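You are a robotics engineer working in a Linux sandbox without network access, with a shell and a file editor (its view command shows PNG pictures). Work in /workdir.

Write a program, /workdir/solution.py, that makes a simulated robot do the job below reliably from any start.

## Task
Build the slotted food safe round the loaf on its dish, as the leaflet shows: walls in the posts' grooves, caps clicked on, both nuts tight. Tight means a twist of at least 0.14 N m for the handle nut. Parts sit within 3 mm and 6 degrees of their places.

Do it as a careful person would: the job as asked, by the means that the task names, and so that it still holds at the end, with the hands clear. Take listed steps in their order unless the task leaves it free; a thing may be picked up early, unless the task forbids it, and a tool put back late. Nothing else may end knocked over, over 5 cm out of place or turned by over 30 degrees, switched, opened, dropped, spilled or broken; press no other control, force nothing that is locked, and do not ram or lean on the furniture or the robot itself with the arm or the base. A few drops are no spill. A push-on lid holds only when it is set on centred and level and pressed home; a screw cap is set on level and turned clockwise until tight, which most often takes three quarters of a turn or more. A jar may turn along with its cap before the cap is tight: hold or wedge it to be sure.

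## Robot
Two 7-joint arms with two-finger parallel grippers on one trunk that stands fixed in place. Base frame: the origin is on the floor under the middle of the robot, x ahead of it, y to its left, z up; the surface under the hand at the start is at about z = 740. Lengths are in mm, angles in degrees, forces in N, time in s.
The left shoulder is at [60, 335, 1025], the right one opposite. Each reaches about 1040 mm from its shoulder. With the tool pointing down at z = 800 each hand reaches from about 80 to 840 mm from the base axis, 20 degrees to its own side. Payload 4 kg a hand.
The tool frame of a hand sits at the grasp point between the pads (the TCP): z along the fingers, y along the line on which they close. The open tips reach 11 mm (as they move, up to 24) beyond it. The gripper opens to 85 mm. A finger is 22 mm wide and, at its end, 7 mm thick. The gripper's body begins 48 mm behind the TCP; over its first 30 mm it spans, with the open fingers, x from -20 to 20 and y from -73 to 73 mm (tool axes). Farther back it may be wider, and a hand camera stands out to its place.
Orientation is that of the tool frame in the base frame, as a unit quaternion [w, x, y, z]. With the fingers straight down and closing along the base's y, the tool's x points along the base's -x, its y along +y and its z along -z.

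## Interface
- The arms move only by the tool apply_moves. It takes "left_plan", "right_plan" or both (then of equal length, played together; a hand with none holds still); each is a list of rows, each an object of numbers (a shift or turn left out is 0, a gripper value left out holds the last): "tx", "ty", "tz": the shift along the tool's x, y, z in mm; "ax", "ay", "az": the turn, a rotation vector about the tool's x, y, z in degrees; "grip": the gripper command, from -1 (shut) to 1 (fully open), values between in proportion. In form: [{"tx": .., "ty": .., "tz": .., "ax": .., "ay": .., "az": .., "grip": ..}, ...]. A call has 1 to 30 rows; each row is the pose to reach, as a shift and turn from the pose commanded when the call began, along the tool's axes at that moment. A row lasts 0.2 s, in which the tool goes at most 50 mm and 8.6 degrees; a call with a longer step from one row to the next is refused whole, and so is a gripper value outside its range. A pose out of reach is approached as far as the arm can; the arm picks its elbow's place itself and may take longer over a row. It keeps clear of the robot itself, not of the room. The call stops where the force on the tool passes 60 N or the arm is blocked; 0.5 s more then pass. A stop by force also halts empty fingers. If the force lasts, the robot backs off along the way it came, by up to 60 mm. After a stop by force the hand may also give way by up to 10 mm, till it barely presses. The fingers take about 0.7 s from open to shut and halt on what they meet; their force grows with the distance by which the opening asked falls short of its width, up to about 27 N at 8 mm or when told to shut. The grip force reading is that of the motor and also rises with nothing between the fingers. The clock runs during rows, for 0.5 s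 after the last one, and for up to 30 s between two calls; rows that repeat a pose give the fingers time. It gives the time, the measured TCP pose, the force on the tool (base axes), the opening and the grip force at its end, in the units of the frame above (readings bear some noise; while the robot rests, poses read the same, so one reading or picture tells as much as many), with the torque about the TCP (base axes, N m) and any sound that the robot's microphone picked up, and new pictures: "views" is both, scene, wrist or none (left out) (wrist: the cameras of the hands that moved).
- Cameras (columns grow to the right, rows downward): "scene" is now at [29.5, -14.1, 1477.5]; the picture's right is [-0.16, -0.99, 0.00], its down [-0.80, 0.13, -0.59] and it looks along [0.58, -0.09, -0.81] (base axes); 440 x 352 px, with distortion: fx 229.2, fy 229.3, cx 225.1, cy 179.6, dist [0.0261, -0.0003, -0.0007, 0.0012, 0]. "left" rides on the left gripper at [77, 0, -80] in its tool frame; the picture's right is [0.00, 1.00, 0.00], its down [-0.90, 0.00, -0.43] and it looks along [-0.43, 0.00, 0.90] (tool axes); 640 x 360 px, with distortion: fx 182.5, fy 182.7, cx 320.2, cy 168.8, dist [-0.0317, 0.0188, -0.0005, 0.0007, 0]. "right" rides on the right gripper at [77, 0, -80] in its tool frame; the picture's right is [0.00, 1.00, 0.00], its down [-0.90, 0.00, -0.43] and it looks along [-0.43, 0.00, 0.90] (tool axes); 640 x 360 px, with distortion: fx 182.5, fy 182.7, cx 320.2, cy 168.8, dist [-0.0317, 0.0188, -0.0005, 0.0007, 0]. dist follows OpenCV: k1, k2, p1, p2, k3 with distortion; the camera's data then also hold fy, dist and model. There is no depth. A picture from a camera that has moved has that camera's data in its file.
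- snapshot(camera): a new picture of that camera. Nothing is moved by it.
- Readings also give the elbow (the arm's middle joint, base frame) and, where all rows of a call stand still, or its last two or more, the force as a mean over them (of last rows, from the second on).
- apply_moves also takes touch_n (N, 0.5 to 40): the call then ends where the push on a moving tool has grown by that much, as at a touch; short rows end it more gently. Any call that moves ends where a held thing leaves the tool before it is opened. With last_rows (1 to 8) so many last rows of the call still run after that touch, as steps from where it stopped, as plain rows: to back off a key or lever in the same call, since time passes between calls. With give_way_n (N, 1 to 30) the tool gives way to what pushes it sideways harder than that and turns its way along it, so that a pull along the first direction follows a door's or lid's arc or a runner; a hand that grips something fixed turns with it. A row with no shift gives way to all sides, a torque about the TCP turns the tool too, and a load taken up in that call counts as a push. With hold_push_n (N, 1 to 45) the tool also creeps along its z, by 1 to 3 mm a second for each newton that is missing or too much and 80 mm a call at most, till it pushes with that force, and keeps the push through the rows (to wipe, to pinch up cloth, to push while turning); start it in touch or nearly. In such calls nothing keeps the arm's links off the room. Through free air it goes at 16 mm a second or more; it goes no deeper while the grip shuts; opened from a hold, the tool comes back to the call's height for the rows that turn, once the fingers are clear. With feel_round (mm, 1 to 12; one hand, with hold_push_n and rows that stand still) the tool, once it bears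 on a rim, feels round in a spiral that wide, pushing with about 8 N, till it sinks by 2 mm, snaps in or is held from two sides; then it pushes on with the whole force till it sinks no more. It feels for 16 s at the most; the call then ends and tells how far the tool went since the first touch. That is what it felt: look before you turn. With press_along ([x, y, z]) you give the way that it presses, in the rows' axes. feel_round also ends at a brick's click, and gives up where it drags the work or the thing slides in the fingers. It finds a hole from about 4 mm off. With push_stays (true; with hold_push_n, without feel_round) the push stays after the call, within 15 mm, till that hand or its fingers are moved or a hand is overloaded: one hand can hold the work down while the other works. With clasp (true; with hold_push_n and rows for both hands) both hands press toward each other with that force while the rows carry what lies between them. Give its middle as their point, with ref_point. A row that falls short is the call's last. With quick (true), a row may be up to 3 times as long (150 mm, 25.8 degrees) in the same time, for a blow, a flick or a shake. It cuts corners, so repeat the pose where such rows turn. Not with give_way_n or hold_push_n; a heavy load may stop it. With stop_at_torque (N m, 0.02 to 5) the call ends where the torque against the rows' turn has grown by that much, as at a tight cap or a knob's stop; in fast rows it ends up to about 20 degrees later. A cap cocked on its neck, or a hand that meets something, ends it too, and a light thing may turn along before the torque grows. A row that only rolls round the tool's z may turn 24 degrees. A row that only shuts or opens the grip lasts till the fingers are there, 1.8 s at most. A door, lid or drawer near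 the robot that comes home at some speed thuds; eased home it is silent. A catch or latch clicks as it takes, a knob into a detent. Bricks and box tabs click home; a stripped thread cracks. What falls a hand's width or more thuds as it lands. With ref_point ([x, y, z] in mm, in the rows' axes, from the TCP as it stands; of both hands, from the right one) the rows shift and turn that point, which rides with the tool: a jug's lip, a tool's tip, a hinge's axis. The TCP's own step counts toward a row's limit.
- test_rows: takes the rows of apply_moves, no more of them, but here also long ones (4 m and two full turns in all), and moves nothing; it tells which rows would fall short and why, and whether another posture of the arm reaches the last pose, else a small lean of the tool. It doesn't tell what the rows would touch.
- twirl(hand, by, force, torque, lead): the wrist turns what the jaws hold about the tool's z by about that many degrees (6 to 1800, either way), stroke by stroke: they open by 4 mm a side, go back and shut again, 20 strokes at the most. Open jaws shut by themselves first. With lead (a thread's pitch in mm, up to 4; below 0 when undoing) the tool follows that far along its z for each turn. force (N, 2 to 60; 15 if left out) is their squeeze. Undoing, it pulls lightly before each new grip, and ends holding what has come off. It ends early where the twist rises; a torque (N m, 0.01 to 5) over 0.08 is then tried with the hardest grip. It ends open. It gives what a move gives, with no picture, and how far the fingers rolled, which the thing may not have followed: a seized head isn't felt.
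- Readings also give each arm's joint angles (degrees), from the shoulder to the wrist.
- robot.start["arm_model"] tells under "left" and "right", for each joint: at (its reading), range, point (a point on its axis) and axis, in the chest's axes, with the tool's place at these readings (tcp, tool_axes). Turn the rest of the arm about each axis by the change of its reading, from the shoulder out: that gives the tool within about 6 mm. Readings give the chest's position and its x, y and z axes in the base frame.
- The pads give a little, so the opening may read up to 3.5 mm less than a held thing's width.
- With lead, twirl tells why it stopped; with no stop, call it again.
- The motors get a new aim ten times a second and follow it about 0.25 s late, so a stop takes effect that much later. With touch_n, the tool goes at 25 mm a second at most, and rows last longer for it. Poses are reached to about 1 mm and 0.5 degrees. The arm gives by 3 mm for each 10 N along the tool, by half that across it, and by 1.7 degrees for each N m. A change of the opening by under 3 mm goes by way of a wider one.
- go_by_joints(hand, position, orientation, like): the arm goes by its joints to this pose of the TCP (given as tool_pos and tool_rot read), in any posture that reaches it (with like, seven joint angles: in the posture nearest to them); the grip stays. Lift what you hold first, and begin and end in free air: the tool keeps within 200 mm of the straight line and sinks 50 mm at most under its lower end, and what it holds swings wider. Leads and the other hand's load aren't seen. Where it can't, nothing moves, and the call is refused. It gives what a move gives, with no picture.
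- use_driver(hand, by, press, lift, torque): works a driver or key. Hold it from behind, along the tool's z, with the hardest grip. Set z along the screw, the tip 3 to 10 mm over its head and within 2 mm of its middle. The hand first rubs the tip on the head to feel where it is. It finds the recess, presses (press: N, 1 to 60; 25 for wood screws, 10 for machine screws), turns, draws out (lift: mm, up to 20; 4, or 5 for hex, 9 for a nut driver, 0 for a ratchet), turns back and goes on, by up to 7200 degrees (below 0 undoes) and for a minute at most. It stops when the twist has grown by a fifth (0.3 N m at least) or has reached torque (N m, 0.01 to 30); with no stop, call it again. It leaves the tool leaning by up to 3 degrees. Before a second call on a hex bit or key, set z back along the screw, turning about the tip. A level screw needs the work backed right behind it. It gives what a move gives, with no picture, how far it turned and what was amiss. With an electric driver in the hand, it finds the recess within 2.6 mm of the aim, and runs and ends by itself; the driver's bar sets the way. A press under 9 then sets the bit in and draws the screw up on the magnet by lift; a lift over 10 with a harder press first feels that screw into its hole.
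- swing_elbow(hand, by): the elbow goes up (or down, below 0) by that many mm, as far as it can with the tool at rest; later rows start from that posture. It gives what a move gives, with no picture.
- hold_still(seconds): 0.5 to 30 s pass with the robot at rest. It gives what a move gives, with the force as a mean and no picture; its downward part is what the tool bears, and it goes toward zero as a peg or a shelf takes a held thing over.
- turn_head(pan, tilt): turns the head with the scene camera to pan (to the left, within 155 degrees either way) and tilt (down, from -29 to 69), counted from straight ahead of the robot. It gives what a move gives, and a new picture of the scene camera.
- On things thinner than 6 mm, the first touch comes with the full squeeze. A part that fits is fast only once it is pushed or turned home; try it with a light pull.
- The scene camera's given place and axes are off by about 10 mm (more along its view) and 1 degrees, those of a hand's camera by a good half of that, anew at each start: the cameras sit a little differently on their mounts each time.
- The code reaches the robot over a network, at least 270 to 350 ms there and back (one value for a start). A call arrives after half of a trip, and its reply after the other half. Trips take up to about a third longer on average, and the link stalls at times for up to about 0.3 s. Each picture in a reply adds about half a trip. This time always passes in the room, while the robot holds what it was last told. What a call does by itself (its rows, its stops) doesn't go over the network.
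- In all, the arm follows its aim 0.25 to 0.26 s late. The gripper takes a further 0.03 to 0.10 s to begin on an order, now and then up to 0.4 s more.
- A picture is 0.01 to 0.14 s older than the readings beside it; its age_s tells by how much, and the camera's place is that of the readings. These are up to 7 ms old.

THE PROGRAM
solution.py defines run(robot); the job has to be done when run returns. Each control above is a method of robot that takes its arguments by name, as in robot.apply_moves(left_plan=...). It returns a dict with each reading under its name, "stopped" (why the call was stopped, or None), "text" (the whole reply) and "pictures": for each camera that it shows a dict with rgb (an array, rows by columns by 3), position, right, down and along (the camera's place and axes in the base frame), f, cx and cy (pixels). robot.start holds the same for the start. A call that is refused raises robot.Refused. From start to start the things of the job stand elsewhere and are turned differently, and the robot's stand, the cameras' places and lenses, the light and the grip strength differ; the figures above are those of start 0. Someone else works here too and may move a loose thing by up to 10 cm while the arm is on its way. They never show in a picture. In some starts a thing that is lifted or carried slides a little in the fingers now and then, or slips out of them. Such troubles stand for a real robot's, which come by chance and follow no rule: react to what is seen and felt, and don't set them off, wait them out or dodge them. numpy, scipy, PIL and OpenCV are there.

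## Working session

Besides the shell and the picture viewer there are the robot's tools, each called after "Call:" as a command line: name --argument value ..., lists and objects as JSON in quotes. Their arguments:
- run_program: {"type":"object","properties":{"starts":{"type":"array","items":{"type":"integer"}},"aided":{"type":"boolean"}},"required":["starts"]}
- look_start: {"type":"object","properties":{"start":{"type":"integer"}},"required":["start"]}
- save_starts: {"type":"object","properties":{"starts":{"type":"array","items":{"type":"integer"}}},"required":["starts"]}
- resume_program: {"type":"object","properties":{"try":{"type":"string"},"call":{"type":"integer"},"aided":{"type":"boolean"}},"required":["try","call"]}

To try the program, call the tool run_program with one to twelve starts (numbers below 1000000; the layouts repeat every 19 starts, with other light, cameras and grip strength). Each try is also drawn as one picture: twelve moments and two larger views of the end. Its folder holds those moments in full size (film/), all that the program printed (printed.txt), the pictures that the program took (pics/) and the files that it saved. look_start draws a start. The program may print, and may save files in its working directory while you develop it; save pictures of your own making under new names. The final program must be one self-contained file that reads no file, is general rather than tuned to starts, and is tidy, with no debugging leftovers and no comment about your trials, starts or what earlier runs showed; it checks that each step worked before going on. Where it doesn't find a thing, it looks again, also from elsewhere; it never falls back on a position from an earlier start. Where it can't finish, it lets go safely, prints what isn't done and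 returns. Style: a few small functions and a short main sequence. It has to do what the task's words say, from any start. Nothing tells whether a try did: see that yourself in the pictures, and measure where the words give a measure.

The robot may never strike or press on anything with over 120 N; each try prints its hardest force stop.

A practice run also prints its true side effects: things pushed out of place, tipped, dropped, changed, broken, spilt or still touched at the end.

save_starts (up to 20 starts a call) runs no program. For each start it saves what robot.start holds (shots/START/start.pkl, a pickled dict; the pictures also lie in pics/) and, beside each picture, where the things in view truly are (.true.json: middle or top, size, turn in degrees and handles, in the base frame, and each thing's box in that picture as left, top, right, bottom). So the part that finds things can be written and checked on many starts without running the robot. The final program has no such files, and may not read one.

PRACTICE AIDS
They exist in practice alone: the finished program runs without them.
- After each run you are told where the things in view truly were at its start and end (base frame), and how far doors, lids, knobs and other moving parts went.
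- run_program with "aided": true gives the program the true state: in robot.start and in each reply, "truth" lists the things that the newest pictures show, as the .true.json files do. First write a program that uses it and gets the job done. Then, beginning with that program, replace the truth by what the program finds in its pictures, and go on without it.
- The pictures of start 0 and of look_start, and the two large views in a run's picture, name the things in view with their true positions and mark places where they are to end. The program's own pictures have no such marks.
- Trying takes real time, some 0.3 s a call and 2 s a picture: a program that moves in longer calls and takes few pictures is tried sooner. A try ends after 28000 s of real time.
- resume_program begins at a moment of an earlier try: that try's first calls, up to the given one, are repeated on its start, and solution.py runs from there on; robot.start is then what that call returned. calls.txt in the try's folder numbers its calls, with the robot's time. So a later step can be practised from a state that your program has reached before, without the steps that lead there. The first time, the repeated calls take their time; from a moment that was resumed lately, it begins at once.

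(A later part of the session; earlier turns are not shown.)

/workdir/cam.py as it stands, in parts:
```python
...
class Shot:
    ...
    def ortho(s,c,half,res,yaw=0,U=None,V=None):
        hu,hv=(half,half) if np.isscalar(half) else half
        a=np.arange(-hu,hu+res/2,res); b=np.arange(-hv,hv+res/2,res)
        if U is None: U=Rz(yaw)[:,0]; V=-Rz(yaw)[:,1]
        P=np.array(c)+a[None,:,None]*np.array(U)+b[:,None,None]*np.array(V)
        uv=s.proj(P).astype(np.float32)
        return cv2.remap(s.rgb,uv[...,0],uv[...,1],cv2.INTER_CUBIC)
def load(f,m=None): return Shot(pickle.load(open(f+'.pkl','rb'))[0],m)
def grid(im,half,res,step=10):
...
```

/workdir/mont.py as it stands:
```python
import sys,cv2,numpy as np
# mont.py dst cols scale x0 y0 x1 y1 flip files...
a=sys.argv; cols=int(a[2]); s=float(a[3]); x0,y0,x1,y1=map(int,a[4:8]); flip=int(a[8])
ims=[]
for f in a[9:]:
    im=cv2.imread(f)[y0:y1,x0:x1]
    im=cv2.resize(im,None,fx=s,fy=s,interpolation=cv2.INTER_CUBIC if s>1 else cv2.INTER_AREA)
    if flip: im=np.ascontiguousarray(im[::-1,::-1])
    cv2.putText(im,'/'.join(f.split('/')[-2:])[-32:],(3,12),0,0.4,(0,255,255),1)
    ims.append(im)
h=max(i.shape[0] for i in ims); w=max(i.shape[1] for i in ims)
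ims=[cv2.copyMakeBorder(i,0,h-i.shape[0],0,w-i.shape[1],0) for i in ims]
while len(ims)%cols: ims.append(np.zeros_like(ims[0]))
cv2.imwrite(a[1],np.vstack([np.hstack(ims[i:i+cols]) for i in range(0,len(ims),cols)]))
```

```bash
cd /workdir; cat > dev/m1.py <<'E'
import sys; sys.path.insert(0,'/workdir')
from cam import *
R='runs/005_start18/'
m=np.array([1.666, -6.959, 11.331, 0.02, 0.017, -0.437])
L=lambda n: load(R+'r_'+n,m)
ims=[grid(L(n).ortho([487,-135,758],110,.3,-90),110,.3) for n in ('base0','base2')]
ims2=[grid(L(n).ortho([487-75,-135,810],(110,55),.3,U=[0,-1,0],V=[0,0,-1]),(110,55),.3) for n in ('post3',)]+[grid(L(n).ortho([487+75,-135,810],(110,55),.3,U=[0,-1,0],V=[0,0,-1]),(110,55),.3) for n in ('base7',)]
cv2.imwrite('v/a.png',np.vstack([np.hstack(ims),np.hstack(ims2)]))
E
python3 dev/m1.py
```

```text
(no output)
```

View /workdir/v/a.png

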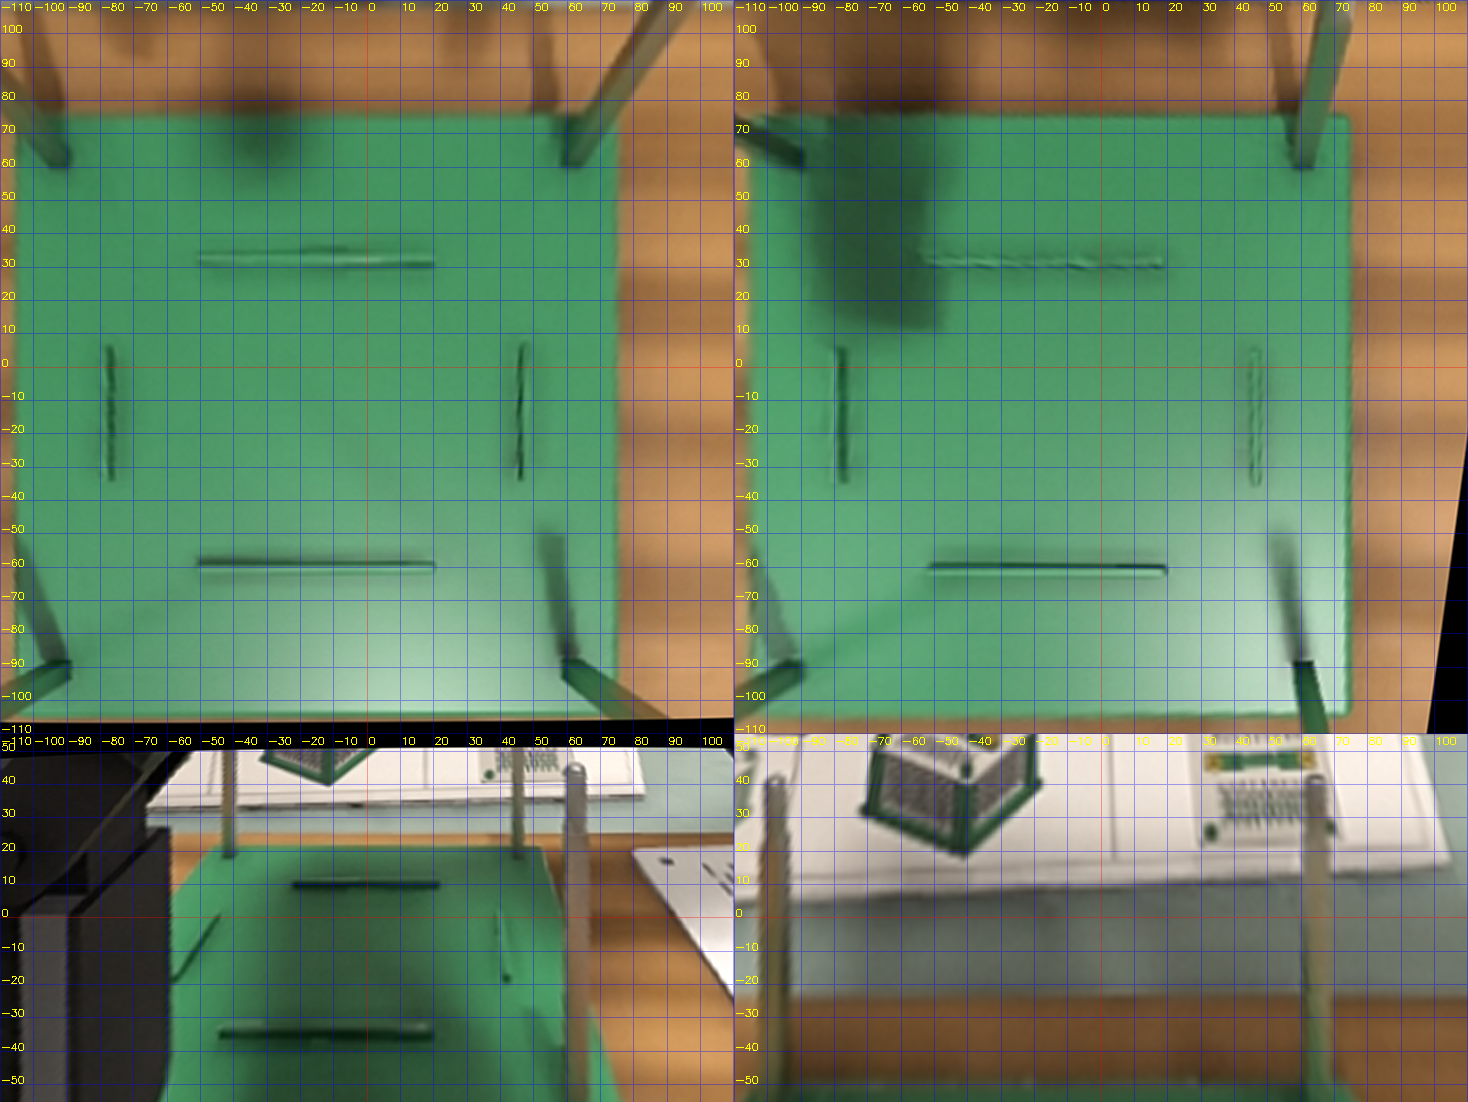

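```bash
cd /workdir; cat > dev/col.py <<'E'
import sys; sys.path.insert(0,'/workdir')
from cam import *
import os,json
for s in sorted(map(int,os.listdir('shots')))[:24]:
    d=pickle.load(open(f'shots/{s}/start.pkl','rb'))
    T={}
    for c in ('scene','left','right'):
        for t in json.load(open(f'shots/{s}/pics/000_{c}.true.json'))['things']: T.setdefault(t['name'].split()[-1],t)
    p=np.array(T['post']['centre']); b=np.array([p[0]+186,p[1]-100,758])
    for c in ('scene','right','left')[s%3:][:1]:
        S=Shot(d['pictures'][c]); o=[]
        for n,P in (('grn',b),('wood',b+[-120,30,-8]),('tab',b+[0,520 if c!='right' else -520,-18]),('dish',T['dish']['centre']),('loaf',np.add(T['loaf']['centre'],[0,0,20]))):
            px=np.median(S.ortho(P,12,3).reshape(-1,3),0)+8
            o.append(f"{n} {np.log(px[0]/px[1]):5.2f} {np.log(px[2]/px[1]):5.2f} {px[1]-8:3.0f}")
        print(f'{s:2} {c:5}',' | '.join(o))
E
python3 dev/col.py
```

```text
 0 scene grn -0.72 -0.35 130 | wood -0.25 -0.38 116 | tab -0.08 -0.03 151 | dish  0.02  0.01 241 | loaf  0.54 -0.61  75
 1 right grn -0.69 -0.39 144 | wood  0.28 -0.38 121 | tab -0.07 -0.06 171 | dish  0.00  0.00 255 | loaf  0.00  0.00   0
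 2 left  grn -0.63 -0.44  99 | wood  0.34 -0.47 109 | tab -0.02 -0.09 140 | dish  0.00  0.00   0 | loaf  0.00  0.00   0
 3 scene grn -0.64 -0.51 132 | wood  0.26 -0.53 111 | tab  0.02 -0.15 157 | dish  0.10 -0.10 222 | loaf  0.66 -0.84  75
 4 right grn -0.68 -0.42 138 | wood  0.03 -0.39 125 | tab -0.07 -0.09 130 | dish  0.00 -0.01 255 | loaf  0.51 -0.63  95
 5 left  grn -0.84 -0.34 150 | wood  0.16 -0.34 116 | tab -0.19  0.01 168 | dish  0.00  0.00   0 | loaf  0.00  0.00   0
 6 scene grn -0.64 -0.42  85 | wood  0.01 -0.46 122 | tab -0.07 -0.08 128 | dish  0.02 -0.05 217 | loaf  0.46 -0.54 104
 7 right grn -0.65 -0.46 122 | wood  0.29 -0.42 125 | tab -0.04 -0.12 155 | dish  0.05 -0.10 178 | loaf  0.57 -0.89  89
 8 left  grn -0.68 -0.40  95 | wood  0.27 -0.48 103 | tab -0.10 -0.09 135 | dish  0.00 -0.04 200 | loaf  0.00  0.00   0
 9 scene grn -0.73 -0.43 150 | wood  0.29 -0.51 122 | tab -0.06 -0.09 160 | dish  0.02 -0.05 242 | loaf  0.57 -0.82  92
10 right grn -0.76 -0.42 141 | wood  0.26 -0.42  99 | tab -0.11 -0.08 161 | dish -0.03  0.00 240 | loaf  0.50 -0.83  86
11 left  grn -0.67 -0.49 139 | wood  0.30 -0.47 125 | tab -0.05 -0.14 187 | dish  0.00  0.00   0 | loaf  0.00  0.00   0
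12 scene grn -0.82 -0.36 137 | wood  0.15 -0.41 121 | tab -0.16 -0.02 157 | dish -0.06  0.01 233 | loaf  0.46 -0.67  68
13 right grn -0.71 -0.40 149 | wood  0.27 -0.41 130 | tab -0.07 -0.07 178 | dish  0.00  0.00 255 | loaf  0.54 -0.79 104
14 left  grn -0.73 -0.45 139 | wood  0.30 -0.49 116 | tab -0.06 -0.11 157 | dish  0.00  0.00   0 | loaf  0.00  0.00   0
15 scene grn -0.75 -0.44 153 | wood  0.11 -0.46  97 | tab -0.10 -0.10 163 | dish -0.02 -0.02 250 | loaf  0.46 -0.64 104
16 right grn -0.71 -0.43 145 | wood  0.25 -0.42 128 | tab -0.09 -0.10 173 | dish  0.00 -0.03 255 | loaf  0.00  0.00   0
17 left  grn -0.73 -0.37 149 | wood  0.26 -0.36 100 | tab -0.08 -0.04 169 | dish  0.00 -0.02 244 | loaf  0.00  0.00   0
18 scene grn -0.74 -0.41 156 | wood  0.29 -0.44 118 | tab -0.09 -0.06 169 | dish  0.00  0.00 255 | loaf  0.51 -0.64  66
20 left  grn -0.78 -0.36 168 | wood  0.23 -0.41 142 | tab -0.13 -0.03 176 | dish  0.00  0.00   0 | loaf  0.00  0.00   0
23 left  grn -0.73 -0.41 131 | wood  0.11 -0.37  92 | tab -0.08 -0.07 156 | dish  0.00  0.00   0 | loaf  0.00  0.00   0
26 left  grn -0.68 -0.47 144 | wood  0.30 -0.48 121 | tab -0.04 -0.13 158 | dish  0.04 -0.10 227 | loaf  0.00  0.00   0
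29 left  grn -0.70 -0.37 162 | wood  0.30 -0.42 126 | tab -0.07 -0.03 181 | dish  0.00  0.00   0 | loaf  0.00  0.00   0
32 left  grn -0.70 -0.43 135 | wood  0.31 -0.46 122 | tab -0.05 -0.09 163 | dish  0.00  0.00   0 | loaf  0.00  0.00   0
```

```bash
cd /workdir; cat > dev/a_geom.py <<'E'
"""Builds the slotted food safe round the loaf, in the order of the leaflet."""
import itertools
from functools import cached_property

import cv2
import numpy as np
from scipy.optimize import least_squares, linear_sum_assignment
from scipy.spatial.transform import Rotation

UP = np.array([0.0, 0.0, 1.0])


class Trouble(Exception):
    """A step did not work out."""


# ---------------------------------------------------------------- poses (4 x 4 matrices; mm and degrees)

def pose(shift=(0, 0, 0), turn=(0, 0, 0)):
    T = np.eye(4)
    T[:3, :3] = Rotation.from_rotvec(np.radians(np.asarray(turn, float))).as_matrix()
    T[:3, 3] = shift
    return T


def flat(point, yaw=0.0):
    return pose(point, (0, 0, yaw))


def inv(T):
    return np.linalg.inv(T)


def carry(T, points):
    return np.asarray(points, float) @ T[:3, :3].T + T[:3, 3]


def turn_of(T):
    return np.degrees(Rotation.from_matrix(T[:3, :3]).as_rotvec())


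def yaw_of(T):
    return float(np.degrees(np.arctan2(T[1, 0], T[0, 0])))


def tilt_of(T):
    return float(np.degrees(np.arccos(np.clip(T[2, 2], -1, 1))))


def wrap(angle, period=360.0):
    return (angle + period / 2) % period - period / 2


def norm(v):
    return float(np.linalg.norm(v))


def gap(A, B):
    """Level distance between two poses."""
    return norm((A - B)[:2, 3])


def moved(T, shift):
    return pose(shift) @ T


def raised(T, height):
    return moved(T, height * UP)


def pointing_down(point, yaw=0.0, lean=0.0):
    """Tool pose; at yaw 0 the camera is on the robot's side, and a lean above 0 lowers it."""
    return flat(point, yaw) @ pose(turn=(0, 180 - lean, 0))

E
cat > dev/b_shapes.py <<'E'

# ---------------------------------------------------------------- the parts (origin in the middle of the underside)

def ring(radius, z, x=0.0, y=0.0, corners=24):
    a = np.linspace(0, 2 * np.pi, corners, endpoint=False)
    return np.c_[x + radius * np.cos(a), y + radius * np.sin(a), np.full(corners, float(z))]


def slab(length, width, levels, radius=0.0, x=0.0):
    """Corners of a block with rounded upright edges."""
    a = np.radians(np.linspace(0, 90, 5 if radius else 1))
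    arc = np.c_[length / 2 - radius + radius * np.cos(a), width / 2 - radius + radius * np.sin(a)]
    return np.array([(x + sx * u, sy * v, z) for u, v in arc for sx in (1, -1) for sy in (1, -1) for z in levels])


class Kind:
    """A sort of part: its colour, its size, the convex pieces and the holes that make its outline."""

    def __init__(self, name, colour, size, period, pieces, holes=()):
        self.name, self.colour, self.size, self.period = name, colour, np.array(size, float), period
        self.pieces, self.holes = pieces, list(holes)


PITCH, PLATE, ROD_TOP, STUD = 75.0, 8.0, 106.0, 62.0
CORNERS = [(PITCH, PITCH), (-PITCH, PITCH), (-PITCH, -PITCH), (PITCH, -PITCH)]

BASE = Kind('base', 'green', (180, 180, 8), 180, [np.r_[slab(180, 180, (0, 7)), slab(178, 178, (8,))]])
E
cat > dev/c_vision.py <<'E'

# ---------------------------------------------------------------- pictures

def ramp(value, low, high):
    return np.clip((value - low) / (high - low), 0, 1).astype(np.float32)


def sample(image, uv):
    uv = np.asarray(uv, np.float32)
    return cv2.remap(image, uv[..., 0], uv[..., 1], cv2.INTER_LINEAR, borderMode=cv2.BORDER_REPLICATE)


class Camera:
    """What has been learnt of a camera: how it sits on its mount, and its colour cast."""

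    def __init__(self):
        self.mount = np.eye(4)
        self.cast = np.zeros(2)


class Shot:
    def __init__(self, picture, camera):
        self.camera = camera
        self.rgb = picture['rgb'].astype(np.float32)
        u, _, v = np.linalg.svd(np.array([picture['right'], picture['down'], picture['along']], float).T)
        self.given = pose(picture['position'])
        self.given[:3, :3] = u @ v
        self.focal = np.array([picture['f'], picture.get('fy', picture['f'])])
        self.centre = np.array([picture['cx'], picture['cy']])
        self.dist = np.array(picture.get('dist', np.zeros(5)), float)

    @property
    def place(self):
        return self.given @ self.camera.mount

    def project(self, points, place=None):
        q = carry(inv(self.place if place is None else place), points)
        xy = np.clip(q[..., :2] / np.maximum(q[..., 2:], 1.0), -4, 4)
        x, y = xy[..., 0], xy[..., 1]
        k1, k2, p1, p2, k3 = self.dist
        r = x * x + y * y
        g = 1 + r * (k1 + r * (k2 + r * k3))
        bent = np.stack([x * g + 2 * p1 * x * y + p2 * (r + 2 * x * x), y * g + p1 * (r + 2 * y * y) + 2 * p2 * x * y], -1)
        return bent * self.focal + self.centre

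    def inside(self, uv, margin=1):
        return ((uv >= margin) & (uv <= np.array(self.rgb.shape[1::-1]) - 1 - margin)).all(-1)

    @cached_property
    def ratios(self):
        log = np.log(cv2.GaussianBlur(self.rgb, (0, 0), 0.6) + 8)
        return log[..., [0, 2]] - log[..., [1]]

    def likeness(self, colour):
        """How much each pixel is of a part's colour, from 0 to 1."""
        red, blue = np.moveaxis(self.ratios - self.camera.cast, -1, 0)
        level = self.rgb.max(-1)
        if colour == 'green':
            return ramp(-red, 0.15, 0.5) * ramp(-blue, 0.05, 0.2)
        if colour == 'yellow':
            return ramp(-blue - 1.2 * np.maximum(red - 0.2, 0), 0.55, 1.1) * ramp(red, -0.15, 0.0)
        if colour == 'brown':
            return ramp(red, 0.33, 0.5)
        return ramp(blue, -0.36, -0.15) * ramp(red, -0.3, -0.15) * ramp(level, 40, 110)


# ---------------------------------------------------------------- fitting outlines

def outline(shot, cloud, T):
    """Points (in the part's frame) along the outline of a convex piece, with their pixels and outward normals."""
    q = carry(inv(shot.place) @ T, cloud)
    if q[:, 2].min() < 10:
        return np.zeros((0, 3)), np.zeros((0, 2)), np.zeros((0, 2))
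    plane = q[:, :2] / q[:, 2:] * shot.focal
    hull = cv2.convexHull(plane.astype(np.float32), returnPoints=False).ravel()
    hull = np.r_[hull, hull[0]]
    run = np.r_[0, np.cumsum(np.linalg.norm(np.diff(plane[hull], axis=0), axis=1) + 1e-9)]
    at = np.linspace(0, run[-1], int(np.clip(run[-1] / 2, 12, 240)), endpoint=False) + 0.01
    side = np.clip(np.searchsorted(run, at) - 1, 0, len(hull) - 2)
    share = ((at - run[side]) / (run[side + 1] - run[side]))[:, None]
    a, b = cloud[hull[side]], cloud[hull[side + 1]]
    points = a + (b - a) * share
    uv = shot.project(carry(T, points))
    along = shot.project(carry(T, points + (b - a) * 0.01)) - uv
    normal = np.c_[along[:, 1], -along[:, 0]] / (np.linalg.norm(along, axis=1, keepdims=True) + 1e-12)
    keep = shot.inside(uv, 3)
    return points[keep], uv[keep], normal[keep]


def find_edges(shot, likeness, uv, normal, reach):
    """How far along each normal the part's colour ends, and whether such an edge is there at all."""
    t = np.arange(-reach - 3, reach + 3.01, 0.5)
    line = uv[:, None] + normal[:, None] * t[:, None]
    like, rgb = sample(likeness, line), sample(shot.rgb, line)
    step = (like[:, :-12] + like[:, 2:-10] - like[:, 10:-2] - like[:, 12:]) / 2
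    slope = np.linalg.norm(rgb[:, 2:] - rgb[:, :-2], axis=2) + np.linalg.norm(rgb[:, 2:] - rgb[:, :-2], axis=2)
    slope = cv2.GaussianBlur(slope, (5, 1), 1.0)
    before, here, after = slope[:, 4:-6], slope[:, 5:-5], slope[:, 6:-4]
    merit = np.maximum(step, 0) * np.sqrt(here) * (here >= before) * (here > after) * (1 - 0.3 * (t[6:-6] / reach) ** 2)
    k = (np.arange(len(uv)), merit.argmax(1))
    shift = 0.25 * (before[k] - after[k]) / np.minimum(before[k] - 2 * here[k] + after[k], -1e-6)
    return t[6:-6][k[1]] + shift, (merit[k] > 0) & (step[k] > 0.25)


def match(shot, likeness, kind, T, reach):
    """Outline points of a part that meet an edge in the picture, and how many were looked for."""
    found, count = [(np.zeros((0, 3)), np.zeros((0, 2)), np.zeros((0, 2)))], 0
    for cloud, sign in [(c, 1) for c in kind.pieces] + [(c, -1) for c in kind.holes]:
        points, uv, normal = outline(shot, cloud, T)
        if len(points):
            offset, good = find_edges(shot, likeness, uv, normal * sign, reach)
            found.append((points[good], (uv + normal * sign * offset[:, None])[good], (normal * sign)[good]))
            count += len(points)
    return [np.concatenate(column) for column in zip(*found)], count


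def fit(shots, kind, T, spread, reaches=(8, 5, 3, 2, 1.5), frame=None, camera=None):
    """Pose of a part whose outline best meets the pictures' edges, and the share of the outline that does.

    spread tells how far the pose may be off along and about each axis of frame (the part's own, if left out).
    With camera, that camera's mount is fitted too."""
    frame = T if frame is None else frame
    maps = [shot.likeness(kind.colour) for shot in shots]
    scale = np.r_[spread, (10, 10, 10, 1, 1, 1) if camera else np.zeros(6), 0.3]
    free = scale > 0
    mount = camera.mount if camera else None

    def unpack(x):
        full = np.zeros(13)
        full[free] = x * scale[free]
        if camera:
            camera.mount = mount @ pose(full[6:9], full[9:12])
        return frame @ pose(full[:3], full[3:6]) @ inv(frame) @ T, full[12]

    def misses(x):
        part, swell = unpack(x)
        return np.concatenate([((shot.project(carry(part, points)) - uv) * normal).sum(1) + swell
                               for shot, ((points, uv, normal), _) in zip(shots, matches)])

    x = np.zeros(free.sum())
    for reach in reaches:
        matches = [match(shot, like, kind, unpack(x)[0], reach) for shot, like in zip(shots, maps)]
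        x = least_squares(lambda y: np.r_[misses(y), 0.3 * y], x, loss='cauchy', f_scale=max(reach / 4, 0.4), max_nfev=8).x
    share = (np.abs(misses(x)) < 0.8).sum() / max(sum(count for _, count in matches), 1)
    return unpack(x)[0], float(share)

E
cat > lib.py <<'E'
import pickle,glob
exec(''.join(open(f).read() for f in sorted(glob.glob('/workdir/dev/[a-h]_*.py'))))
np.set_printoptions(precision=2, suppress=True, linewidth=160)
def load(f,cam): return Shot(pickle.load(open(f+'.pkl','rb'))[0],cam)
def vec(T): return np.r_[T[:3,3],turn_of(T)]
def draw(shot,items,scale=3,box=None,pad=25):
    im=cv2.resize(shot.rgb.astype(np.uint8)[...,::-1],None,fx=scale,fy=scale,interpolation=cv2.INTER_CUBIC); U=[]
    for kind,T in items:
        for c in kind.pieces+kind.holes:
            for u in outline(shot,c,T)[1]:
                U.append(u); cv2.circle(im,tuple(np.round((u+.5)*scale-.5).astype(int)),1,(255,0,255),-1)
    if box=='auto' and U:
        U=np.array(U); lo=np.maximum(U.min(0)-pad,0).astype(int)*scale; hi=(U.max(0)+pad).astype(int)*scale
        im=im[lo[1]:hi[1],lo[0]:hi[0]]
    return np.ascontiguousarray(im[::-1,::-1])
def tile(ims,cols,fn='/workdir/v/a.png',size=None):
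    if size: ims=[cv2.resize(i,None,fx=min(size[0]/i.shape[1],size[1]/i.shape[0]),fy=min(size[0]/i.shape[1],size[1]/i.shape[0]),interpolation=cv2.INTER_AREA) for i in ims]
    h=max(i.shape[0] for i in ims); w=max(i.shape[1] for i in ims)
    ims=[cv2.copyMakeBorder(i,0,h-i.shape[0],0,w-i.shape[1],0) for i in ims]
    while len(ims)%cols: ims.append(np.zeros_like(ims[0]))
    cv2.imwrite(fn,np.vstack([np.hstack(ims[i:i+cols]) for i in range(0,len(ims),cols)]))
E
cat > dev/t1.py <<'E'
import sys,time; sys.path.insert(0,'/workdir')
from lib import *
R='runs/005_start18/'
for h,sets in (('r',[range(9),[0,2,5,7],[0,2,6,4],[2,6,7,8]]),('l',[range(8),[0,2,5,6],[0,3,5,7]])):
  for idx in sets:
   for sp in ((10,10,10,0,0,3),(10,10,0,0,0,3)):
    cam=Camera(); S=[load(R+f'{h}_base{i}',cam) for i in idx]; t=time.time()
    T,sh=fit(S,BASE,flat((473,-120,750)),sp,(24,16,8,4,2,1.5,1.5),camera=cam)
    print(h,list(idx),vec(T),vec(cam.mount),round(sh,2),round(time.time()-t,1))
E
python3 dev/t1.py
```

```text
r [0, 1, 2, 3, 4, 5, 6, 7, 8] [ 472.61 -119.99  754.2     0.      0.     -0.13] [ 1.2  -5.82 10.22  0.13  0.   -0.28] 0.81 0.5
r [0, 1, 2, 3, 4, 5, 6, 7, 8] [ 472.58 -119.98  750.      0.      0.     -0.09] [ 1.53 -7.54 13.48  0.09 -0.07 -0.29] 0.76 0.4
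r [0, 2, 5, 7] [ 472.32 -120.1   754.89    0.      0.      0.54] [ 0.26 -6.05  9.06 -0.07  0.42 -0.85] 0.84 0.2
r [0, 2, 5, 7] [ 471.07 -120.78  750.      0.      0.      0.36] [  0.43 -10.76   1.81  -1.06  -0.07   0.08] 0.08 0.2
r [0, 2, 6, 4] [ 472.8  -119.99  754.19    0.      0.     -0.67] [ 2.06 -5.47 11.5   0.32 -0.33  0.22] 0.8 0.2
r [0, 2, 6, 4] [ 472.37 -119.49  750.      0.      0.     -0.93] [ 2.87 -7.03 10.26 -0.1  -0.55  0.39] 0.75 0.2
r [2, 6, 7, 8] [ 472.51 -120.11  754.37    0.      0.      0.14] [ 1.3  -5.69 10.17  0.15  0.07 -0.59] 0.81 0.2
r [2, 6, 7, 8] [ 472.6  -120.47  750.      0.      0.      0.92] [ 2.52 -6.46 12.5   0.33 -0.01 -1.28] 0.77 0.2
l [0, 1, 2, 3, 4, 5, 6, 7] [ 472.44 -120.39  755.31    0.      0.      0.46] [-3.38  0.36  3.62  0.58 -0.13 -0.87] 0.77 0.4
l [0, 1, 2, 3, 4, 5, 6, 7] [ 472.46 -120.27  750.      0.      0.      0.41] [-3.33 -1.21  7.7   0.67 -0.16 -0.8 ] 0.73 0.4
l [0, 2, 5, 6] [ 472.64 -120.12  755.62    0.      0.     -0.27] [-0.97  0.21  2.3   0.45 -0.85 -0.36] 0.85 0.2
l [0, 2, 5, 6] [ 473.76 -118.39  750.      0.      0.     -3.27] [ 4.49  1.32 -0.12  0.63 -2.85  2.07] 0.29 0.2
l [0, 3, 5, 7] [ 472.11 -120.71  763.87    0.      0.      1.9 ] [-3.34  4.06 -4.05  0.54  0.28 -2.25] 0.8 0.2
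l [0, 3, 5, 7] [ 472.11 -120.81  750.      0.      0.      2.18] [-3.35 -1.84  8.58  0.57  0.36 -2.51] 0.8 0.2
```

```bash
cd /workdir; cat > dev/t2.py <<'E'
import sys,time; sys.path.insert(0,'/workdir')
from lib import *
R='runs/005_start18/'
cam=Camera(); cam.mount=pose([1.666, -6.959, 11.331],[0.02, 0.017, -0.437])
S=[load(R+f'r_base{i}',cam) for i in range(9)]+[load(R+'r_'+n,cam) for n in ('rod0','post0','post2','roof0')]
for w in (176,178,179,180,181):
  for th in (8,10,12):
    K=Kind('b','green',(0,0,0),180,[np.r_[slab(w,w,(0,th-1)), slab(w-2,w-2, (th,))]])
    T,sh=fit(S,K,flat((473,-120,750)),(10,10,0,0,0,3),(4,2,1.5))
    e=[]
    for s in S:
        (p,uv,n),c=match(s,s.likeness('green'),K,T,2); e.append(np.median(((s.project(carry(T,p))-uv)*n).sum(1)))
    print(w,th,vec(T),round(sh,2),np.array(e))
c2=pose([472.5,-120,750])
import cam as C
m=np.array([1.666, -6.959, 11.331, 0.02, 0.017, -0.437])
L=lambda n: C.load(R+'r_'+n,m)
ims=[C.grid(L(n).ortho([472.5-90,-120,760],(110,20),.15,U=[0,-1,0],V=[0,0,-1]),(110,20),.15) for n in ('post3','post0','nut0')]
ims+=[C.grid(L(n).ortho([472.5-75,-120,850],(110,20),.15,U=[0,-1,0],V=[0,0,-1]),(110,20),.15) for n in ('post3','post2')]
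tile(ims,1)
E
python3 dev/t2.py
```

```text
176 8 [ 473.59 -119.21  750.      0.      0.      0.34] 0.28 [-1.38 -1.26 -1.33 -1.32 -0.94 -1.35 -1.4  -1.6  -1.12 -2.07 -0.29 -0.83  1.44]
176 10 [ 472.8  -120.04  750.      0.      0.      0.17] 0.48 [-1.51 -1.36 -1.15 -1.2  -0.84 -1.2  -1.34 -1.25 -0.92 -1.5   0.06 -0.98 -1.97]
176 12 [ 472.2  -119.69  750.      0.      0.     -0.1 ] 0.61 [-0.97 -0.82 -0.68 -0.63 -0.83 -0.94 -1.01 -0.9  -0.6  -1.12 -0.    0.04 -1.27]
178 8 [ 472.84 -119.65  750.      0.      0.      0.16] 0.46 [-1.48 -1.36 -1.25 -1.37 -0.5  -1.51 -1.5  -1.33 -0.67 -1.21  1.02 -0.68  0.4 ]
178 10 [ 472.31 -119.83  750.      0.      0.      0.17] 0.68 [-0.95 -0.79 -0.7  -0.75 -0.6  -0.76 -0.93 -0.65 -0.36 -1.08 -0.24 -0.57 -1.82]
178 12 [ 472.25 -119.9   750.      0.      0.      0.01] 0.7 [-0.13 -0.05 -0.05 -0.06  0.04 -0.06 -0.18 -0.05 -0.01 -0.41  0.4   0.54 -0.3 ]
179 8 [ 472.44 -119.67  750.      0.      0.      0.16] 0.58 [-1.29 -0.98 -1.06 -1.08 -0.95 -1.19 -1.11 -0.98 -0.44 -0.97  1.72 -0.83  0.68]
179 10 [ 472.45 -119.8   750.      0.      0.      0.13] 0.69 [-0.43 -0.34 -0.37 -0.41 -0.21 -0.39 -0.44 -0.3  -0.06 -0.59 -0.05 -0.15 -1.25]
179 12 [ 472.35 -119.92  750.      0.      0.      0.05] 0.73 [0.33 0.39 0.35 0.32 0.49 0.37 0.26 0.36 0.3  0.12 0.71 0.92 0.21]
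180 8 [ 472.49 -119.64  750.      0.      0.      0.14] 0.61 [-0.82 -0.55 -0.66 -0.73 -0.52 -0.78 -0.54 -0.62 -0.16 -0.33 -0.23 -0.87 -1.95]
180 10 [ 472.58 -119.77  750.      0.      0.      0.1 ] 0.68 [ 0.    0.09 -0.01 -0.01  0.17  0.    0.17  0.06  0.26 -0.09  0.03  0.09 -0.71]
180 12 [ 472.46 -119.94  750.      0.      0.      0.06] 0.73 [0.77 0.83 0.71 0.69 0.93 0.77 0.79 0.71 0.62 0.61 0.81 0.99 0.72]
181 8 [ 472.69 -119.59  750.      0.      0.      0.11] 0.6 [-0.32 -0.12 -0.25 -0.28 -0.18 -0.28  0.06 -0.33  0.16  0.07 -1.66 -0.79 -1.71]
181 10 [ 472.68 -119.73  750.      0.      0.      0.07] 0.66 [ 0.45  0.54  0.41  0.4   0.57  0.45  0.75  0.31  0.55  0.39 -0.25  0.15 -0.18]
181 12 [ 472.63 -119.93  750.      0.      0.      0.07] 0.69 [1.22 1.23 1.06 1.07 1.32 1.19 1.29 0.96 0.87 1.07 0.97 1.19 1.36]
```

View /workdir/v/a.png

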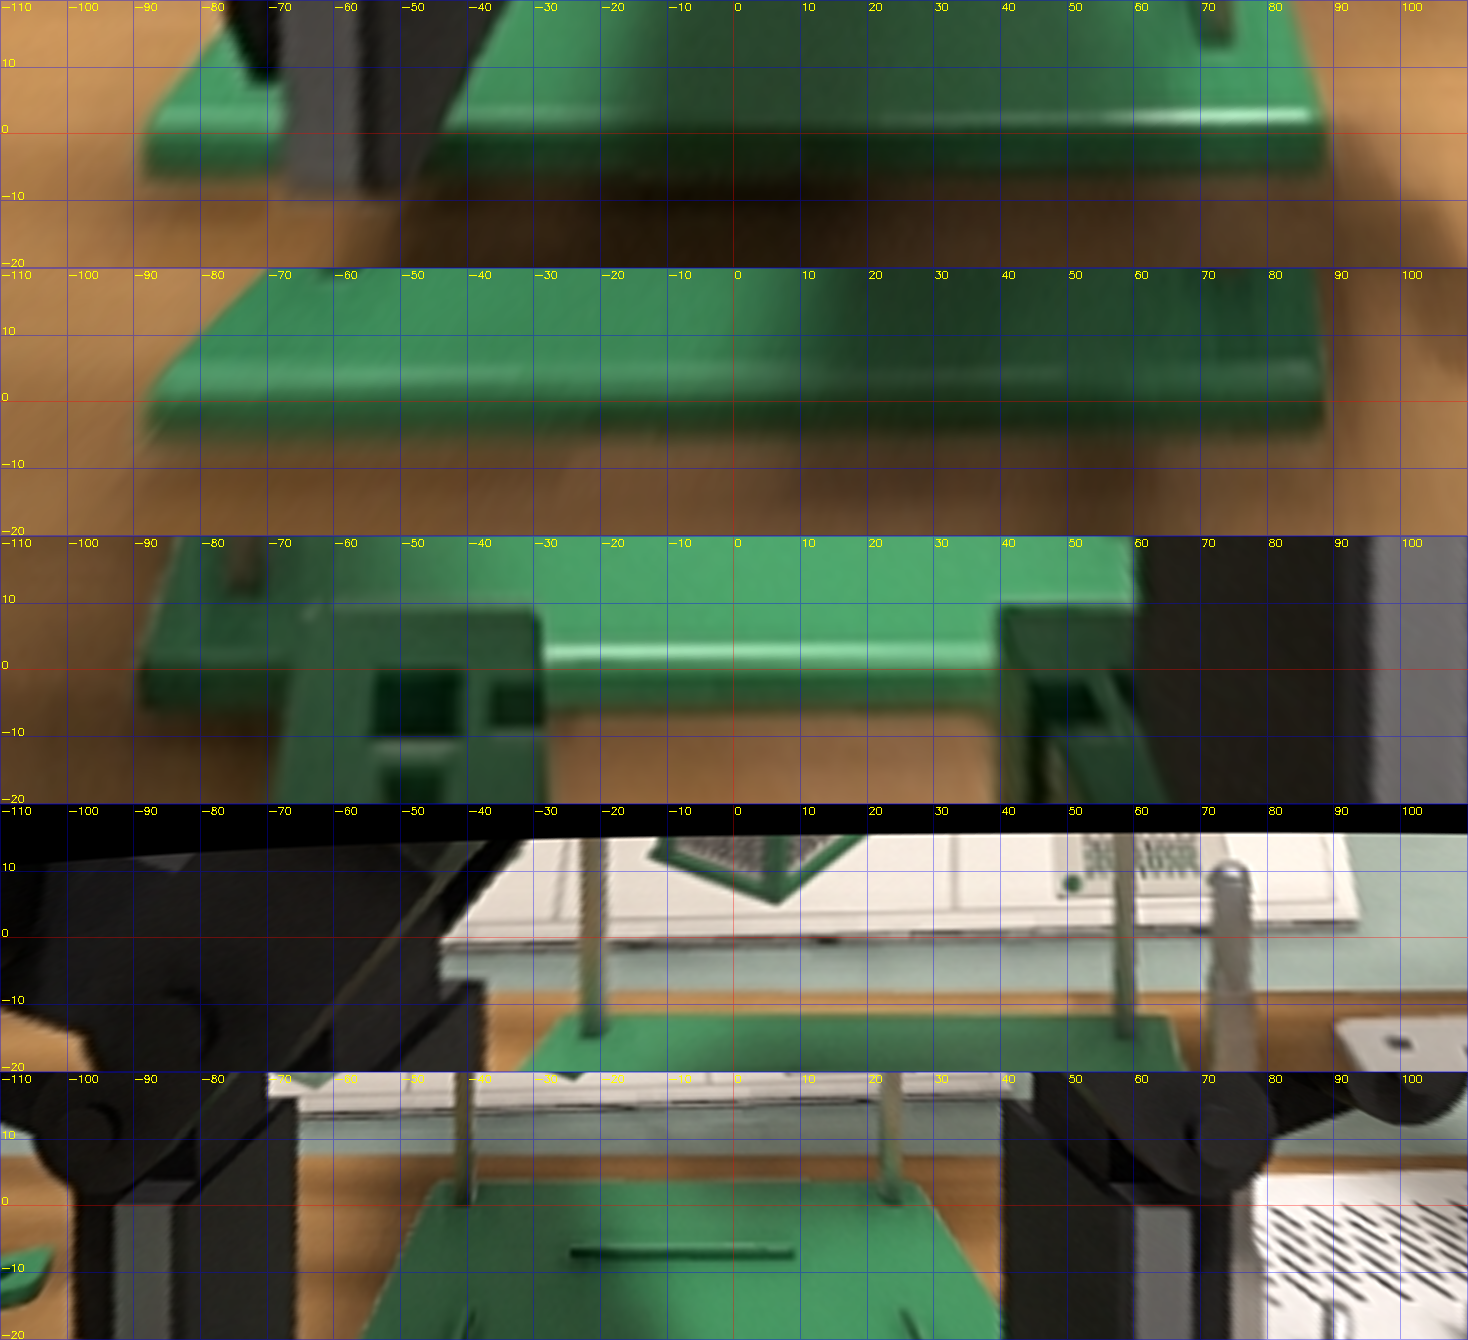

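```bash
cd /workdir; cat > dev/shapefit.py <<'E'
import sys,time; sys.path.insert(0,'/workdir')
from lib import *
def shapefit(S,make,p0,T,spread,reach=2,it=4,sig=None):
    p=np.array(p0,float); maps=[s.likeness(make(p).colour) for s in S]
    for k in range(it):
        K=make(p); T,sh=fit(S,K,T,spread,(reach,1.5))
        # linearise: hull support distance for each sample
        data=[]
        for s,m in zip(S,maps):
            for ci,(c,sg) in enumerate([(c,1) for c in K.pieces]+[(c,-1) for c in K.holes]):
                P,uv,n=outline(s,c,T)
                if not len(P): continue
                off,good=find_edges(s,m,uv,n*sg,reach)
                tgt=(uv+n*sg*off[:,None])[good]
                if not len(tgt): continue
                q=carry(inv(s.place),carry(T,P[good])); q=q/q[:,2:]
                # ideal-plane target and normal
                Kc=np.array([[s.focal[0],0,s.centre[0]],[0,s.focal[1],s.centre[1]],[0,0,1]])
                und=lambda u: cv2.undistortPointsIter(u.reshape(-1,1,2),Kc,s.dist,None,None,(3,50,1e-9)).reshape(-1,2)
                tn=np.c_[-n[good][:,1],n[good][:,0]]; u0=und(tgt); d=und(tgt+tn*.1)-u0; nn=np.c_[d[:,1],-d[:,0]]; nn/=np.linalg.norm(nn,axis=1,keepdims=True)
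                data.append((s,ci,u0,nn))
        free=np.array(spread)>0
        def f(x):
            K=make(x[:len(p)]); C=K.pieces+K.holes; d=np.zeros(6); d[free]=x[len(p):]; TT=T@pose(d[:3],d[3:]); o=[]
            for s,ci,u0,nn in data:
                q=carry(inv(s.place)@TT,C[ci]); q=q[:,:2]/q[:,2:]
                o.append(((q@nn.T).max(0)-(u0*nn).sum(1))*182.5)
            return np.r_[np.concatenate(o),(x[:len(p)]-p0)*(0.3 if sig is None else np.array(sig))]
        r=least_squares(f,np.r_[p,np.zeros(free.sum())],loss='cauchy',f_scale=.3,diff_step=None); p=r.x[:len(p)]
        d=np.zeros(6); d[free]=r.x[len(p):]; T=T@pose(d[:3],d[3:])
    print(p,vec(T),'share',round(sh,2),'mad',np.median(abs(r.fun)).round(3))
    return make(p),T
R='runs/005_start18/'
cam=Camera(); cam.mount=pose([1.666, -6.959, 11.331],[0.02, 0.017, -0.437])
def rs(*n): return [load(R+'r_'+i,cam) for i in n]
E
cat > dev/t3.py <<'E'
from shapefit import *
S=rs(*[f'base{i}' for i in range(9)],'rod0','post0','post2','roof0','post3','dish0')
def mk(p):
    w,th,b,b2=p
    return Kind('b','green',(0,0,0),180,[np.r_[slab(w-2*b2,w-2*b2,(0,)),slab(w,w,(b2,th-b)), slab(w-2*b,w-2*b,(th,))]])
for p0 in ([180,12,1.5,1.5],[180,11,1,1],[180,13,2.5,2.5]): K,T=shapefit(S,mk,p0,flat((472.5,-120,750)),(10,10,0,0,0,3))
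print('roof')
S2=rs('roof0','roof1','roof2','roof3','rod0','base0','base6','base7','base4')
def mk(p):
    w,th,r,h,pi=p
    return Kind('b','white',(0,0,0),180,[slab(w,w,(0,th),r)],[ring(h,th,a*pi,b*pi) for a in (1,-1) for b in (1,-1)])
K2,T2=shapefit(S2,mk,[180,4,6,3.7,75],flat((487.5,-354.5,750),-87),(10,10,0,0,0,3))
print('dish')
S3=rs('dish0','dish1','dish2','post0','post3','loaf0')
def mk(p):
    l,w,th,r,b,lip=p
    return Kind('b','white',(0,0,0),180,[np.r_[slab(l,w,(th-lip-.5,th-lip),r),slab(l-2*lip,w-2*lip,(th,),r-lip),slab(l-2*b,w-2*b,(0,),r)]])
K3,T3=shapefit(S3,mk,[116,84,16,8,2,.7],flat((297,-290,750),-70),(10,10,0,0,0,3))
print('loaf')
S4=rs('loaf0','loaf1','dish0','dish1','dish2')
def mk(p):
    l,w,th,r,b,lip=p
    return Kind('b','brown',(0,0,0),180,[np.r_[slab(l,w,(th-lip,),r),slab(l-2*lip,w-2*lip,(th,),r),slab(l-2*b,w-2*b,(0,),r)]])
K4,T4=shapefit(S4,mk,[96,52,40,3,1,2],flat((245,-439,750),-99),(10,10,0,0,0,3),reach=3)
print('post')
S5=rs('post0','post1','post2','post3','dish0','dish1')
def mk(p):
    w,th,r,h=p
    return Kind('b','green',(0,0,0),180,[slab(w,w,(0,th),r)])
K5,T5=shapefit(S5,mk,[20,85,1,7],flat((287,-136,750),90),(10,10,0,0,0,3),reach=3)
tile([draw(S[0],[(K,T)],3,'auto'),draw(S2[0],[(K2,T2)],3,'auto'),draw(S3[1],[(K3,T3)],3,'auto'),draw(S4[0],[(K4,T4)],4,'auto'),draw(S4[2],[(K4,T4)],4,'auto'),draw(S5[0],[(K5,T5)],4,'auto')],3,size=(560,480))
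E
cd dev; sed -i "s#^R='runs#R='/workdir/runs#" shapefit.py; python3 t3.py
```

```text
[178.37  11.11   0.66   3.77] [ 472.32 -119.85  750.      0.      0.     -0.14] share 0.74 mad 0.223
[178.26  11.1    0.63   3.77] [ 472.32 -119.84  750.      0.      0.     -0.17] share 0.75 mad 0.224
[178.32  11.12   0.66   3.77] [ 472.32 -119.85  750.      0.      0.     -0.15] share 0.74 mad 0.224
roof
[179.6    4.28   7.93   3.85  74.83] [ 487.61 -354.43  750.      0.      0.    -86.93] share 0.76 mad 0.196
dish
[115.62  83.84  17.43   9.66   3.71   2.62] [ 297.51 -289.67  750.      0.      0.    -70.08] share 0.8 mad 0.277
loaf
[96.61 50.68 38.52  7.44  2.3   2.21] [ 245.38 -439.78  750.     -0.     -0.    -98.94] share 0.64 mad 0.229
post
[20.21 84.79  2.08  7.  ] [ 287.74 -135.54  750.      0.      0.     89.91] share 0.39 mad 0.375
```

View /workdir/v/a.png

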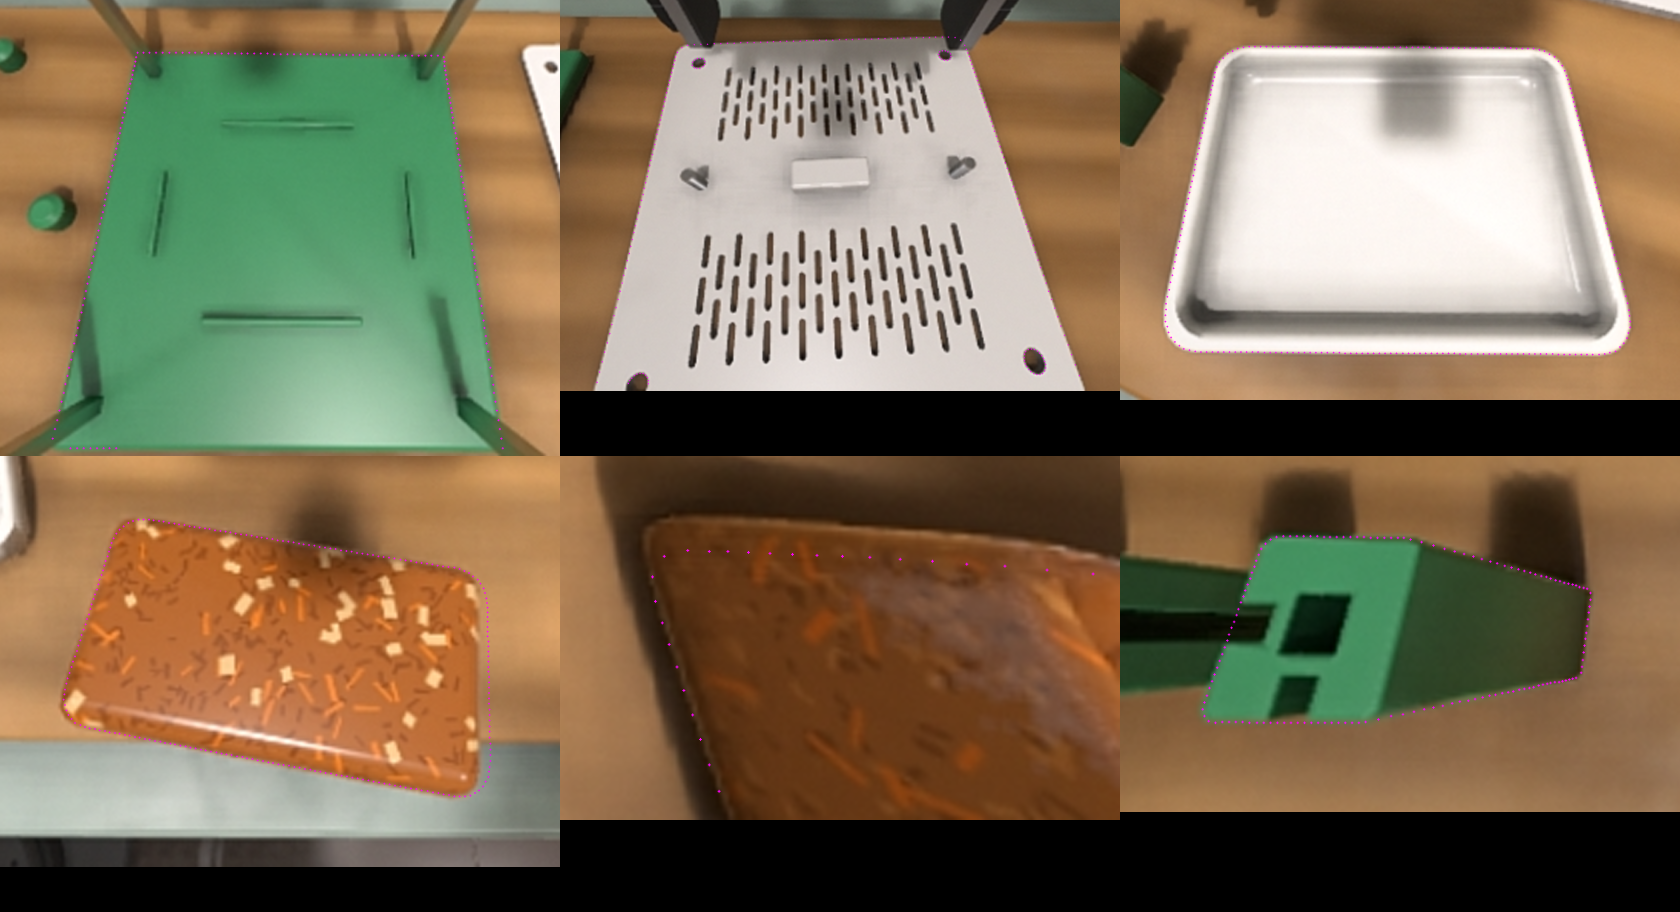

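```bash
cd /workdir; R=runs/005_start18; python3 mont.py v/a.png 2 2.6 170 160 470 330 0 $R/r_grip{1,0.5,0,-0.5,-1}.png $R/r_roof0.png
```

```text
(no output)
```

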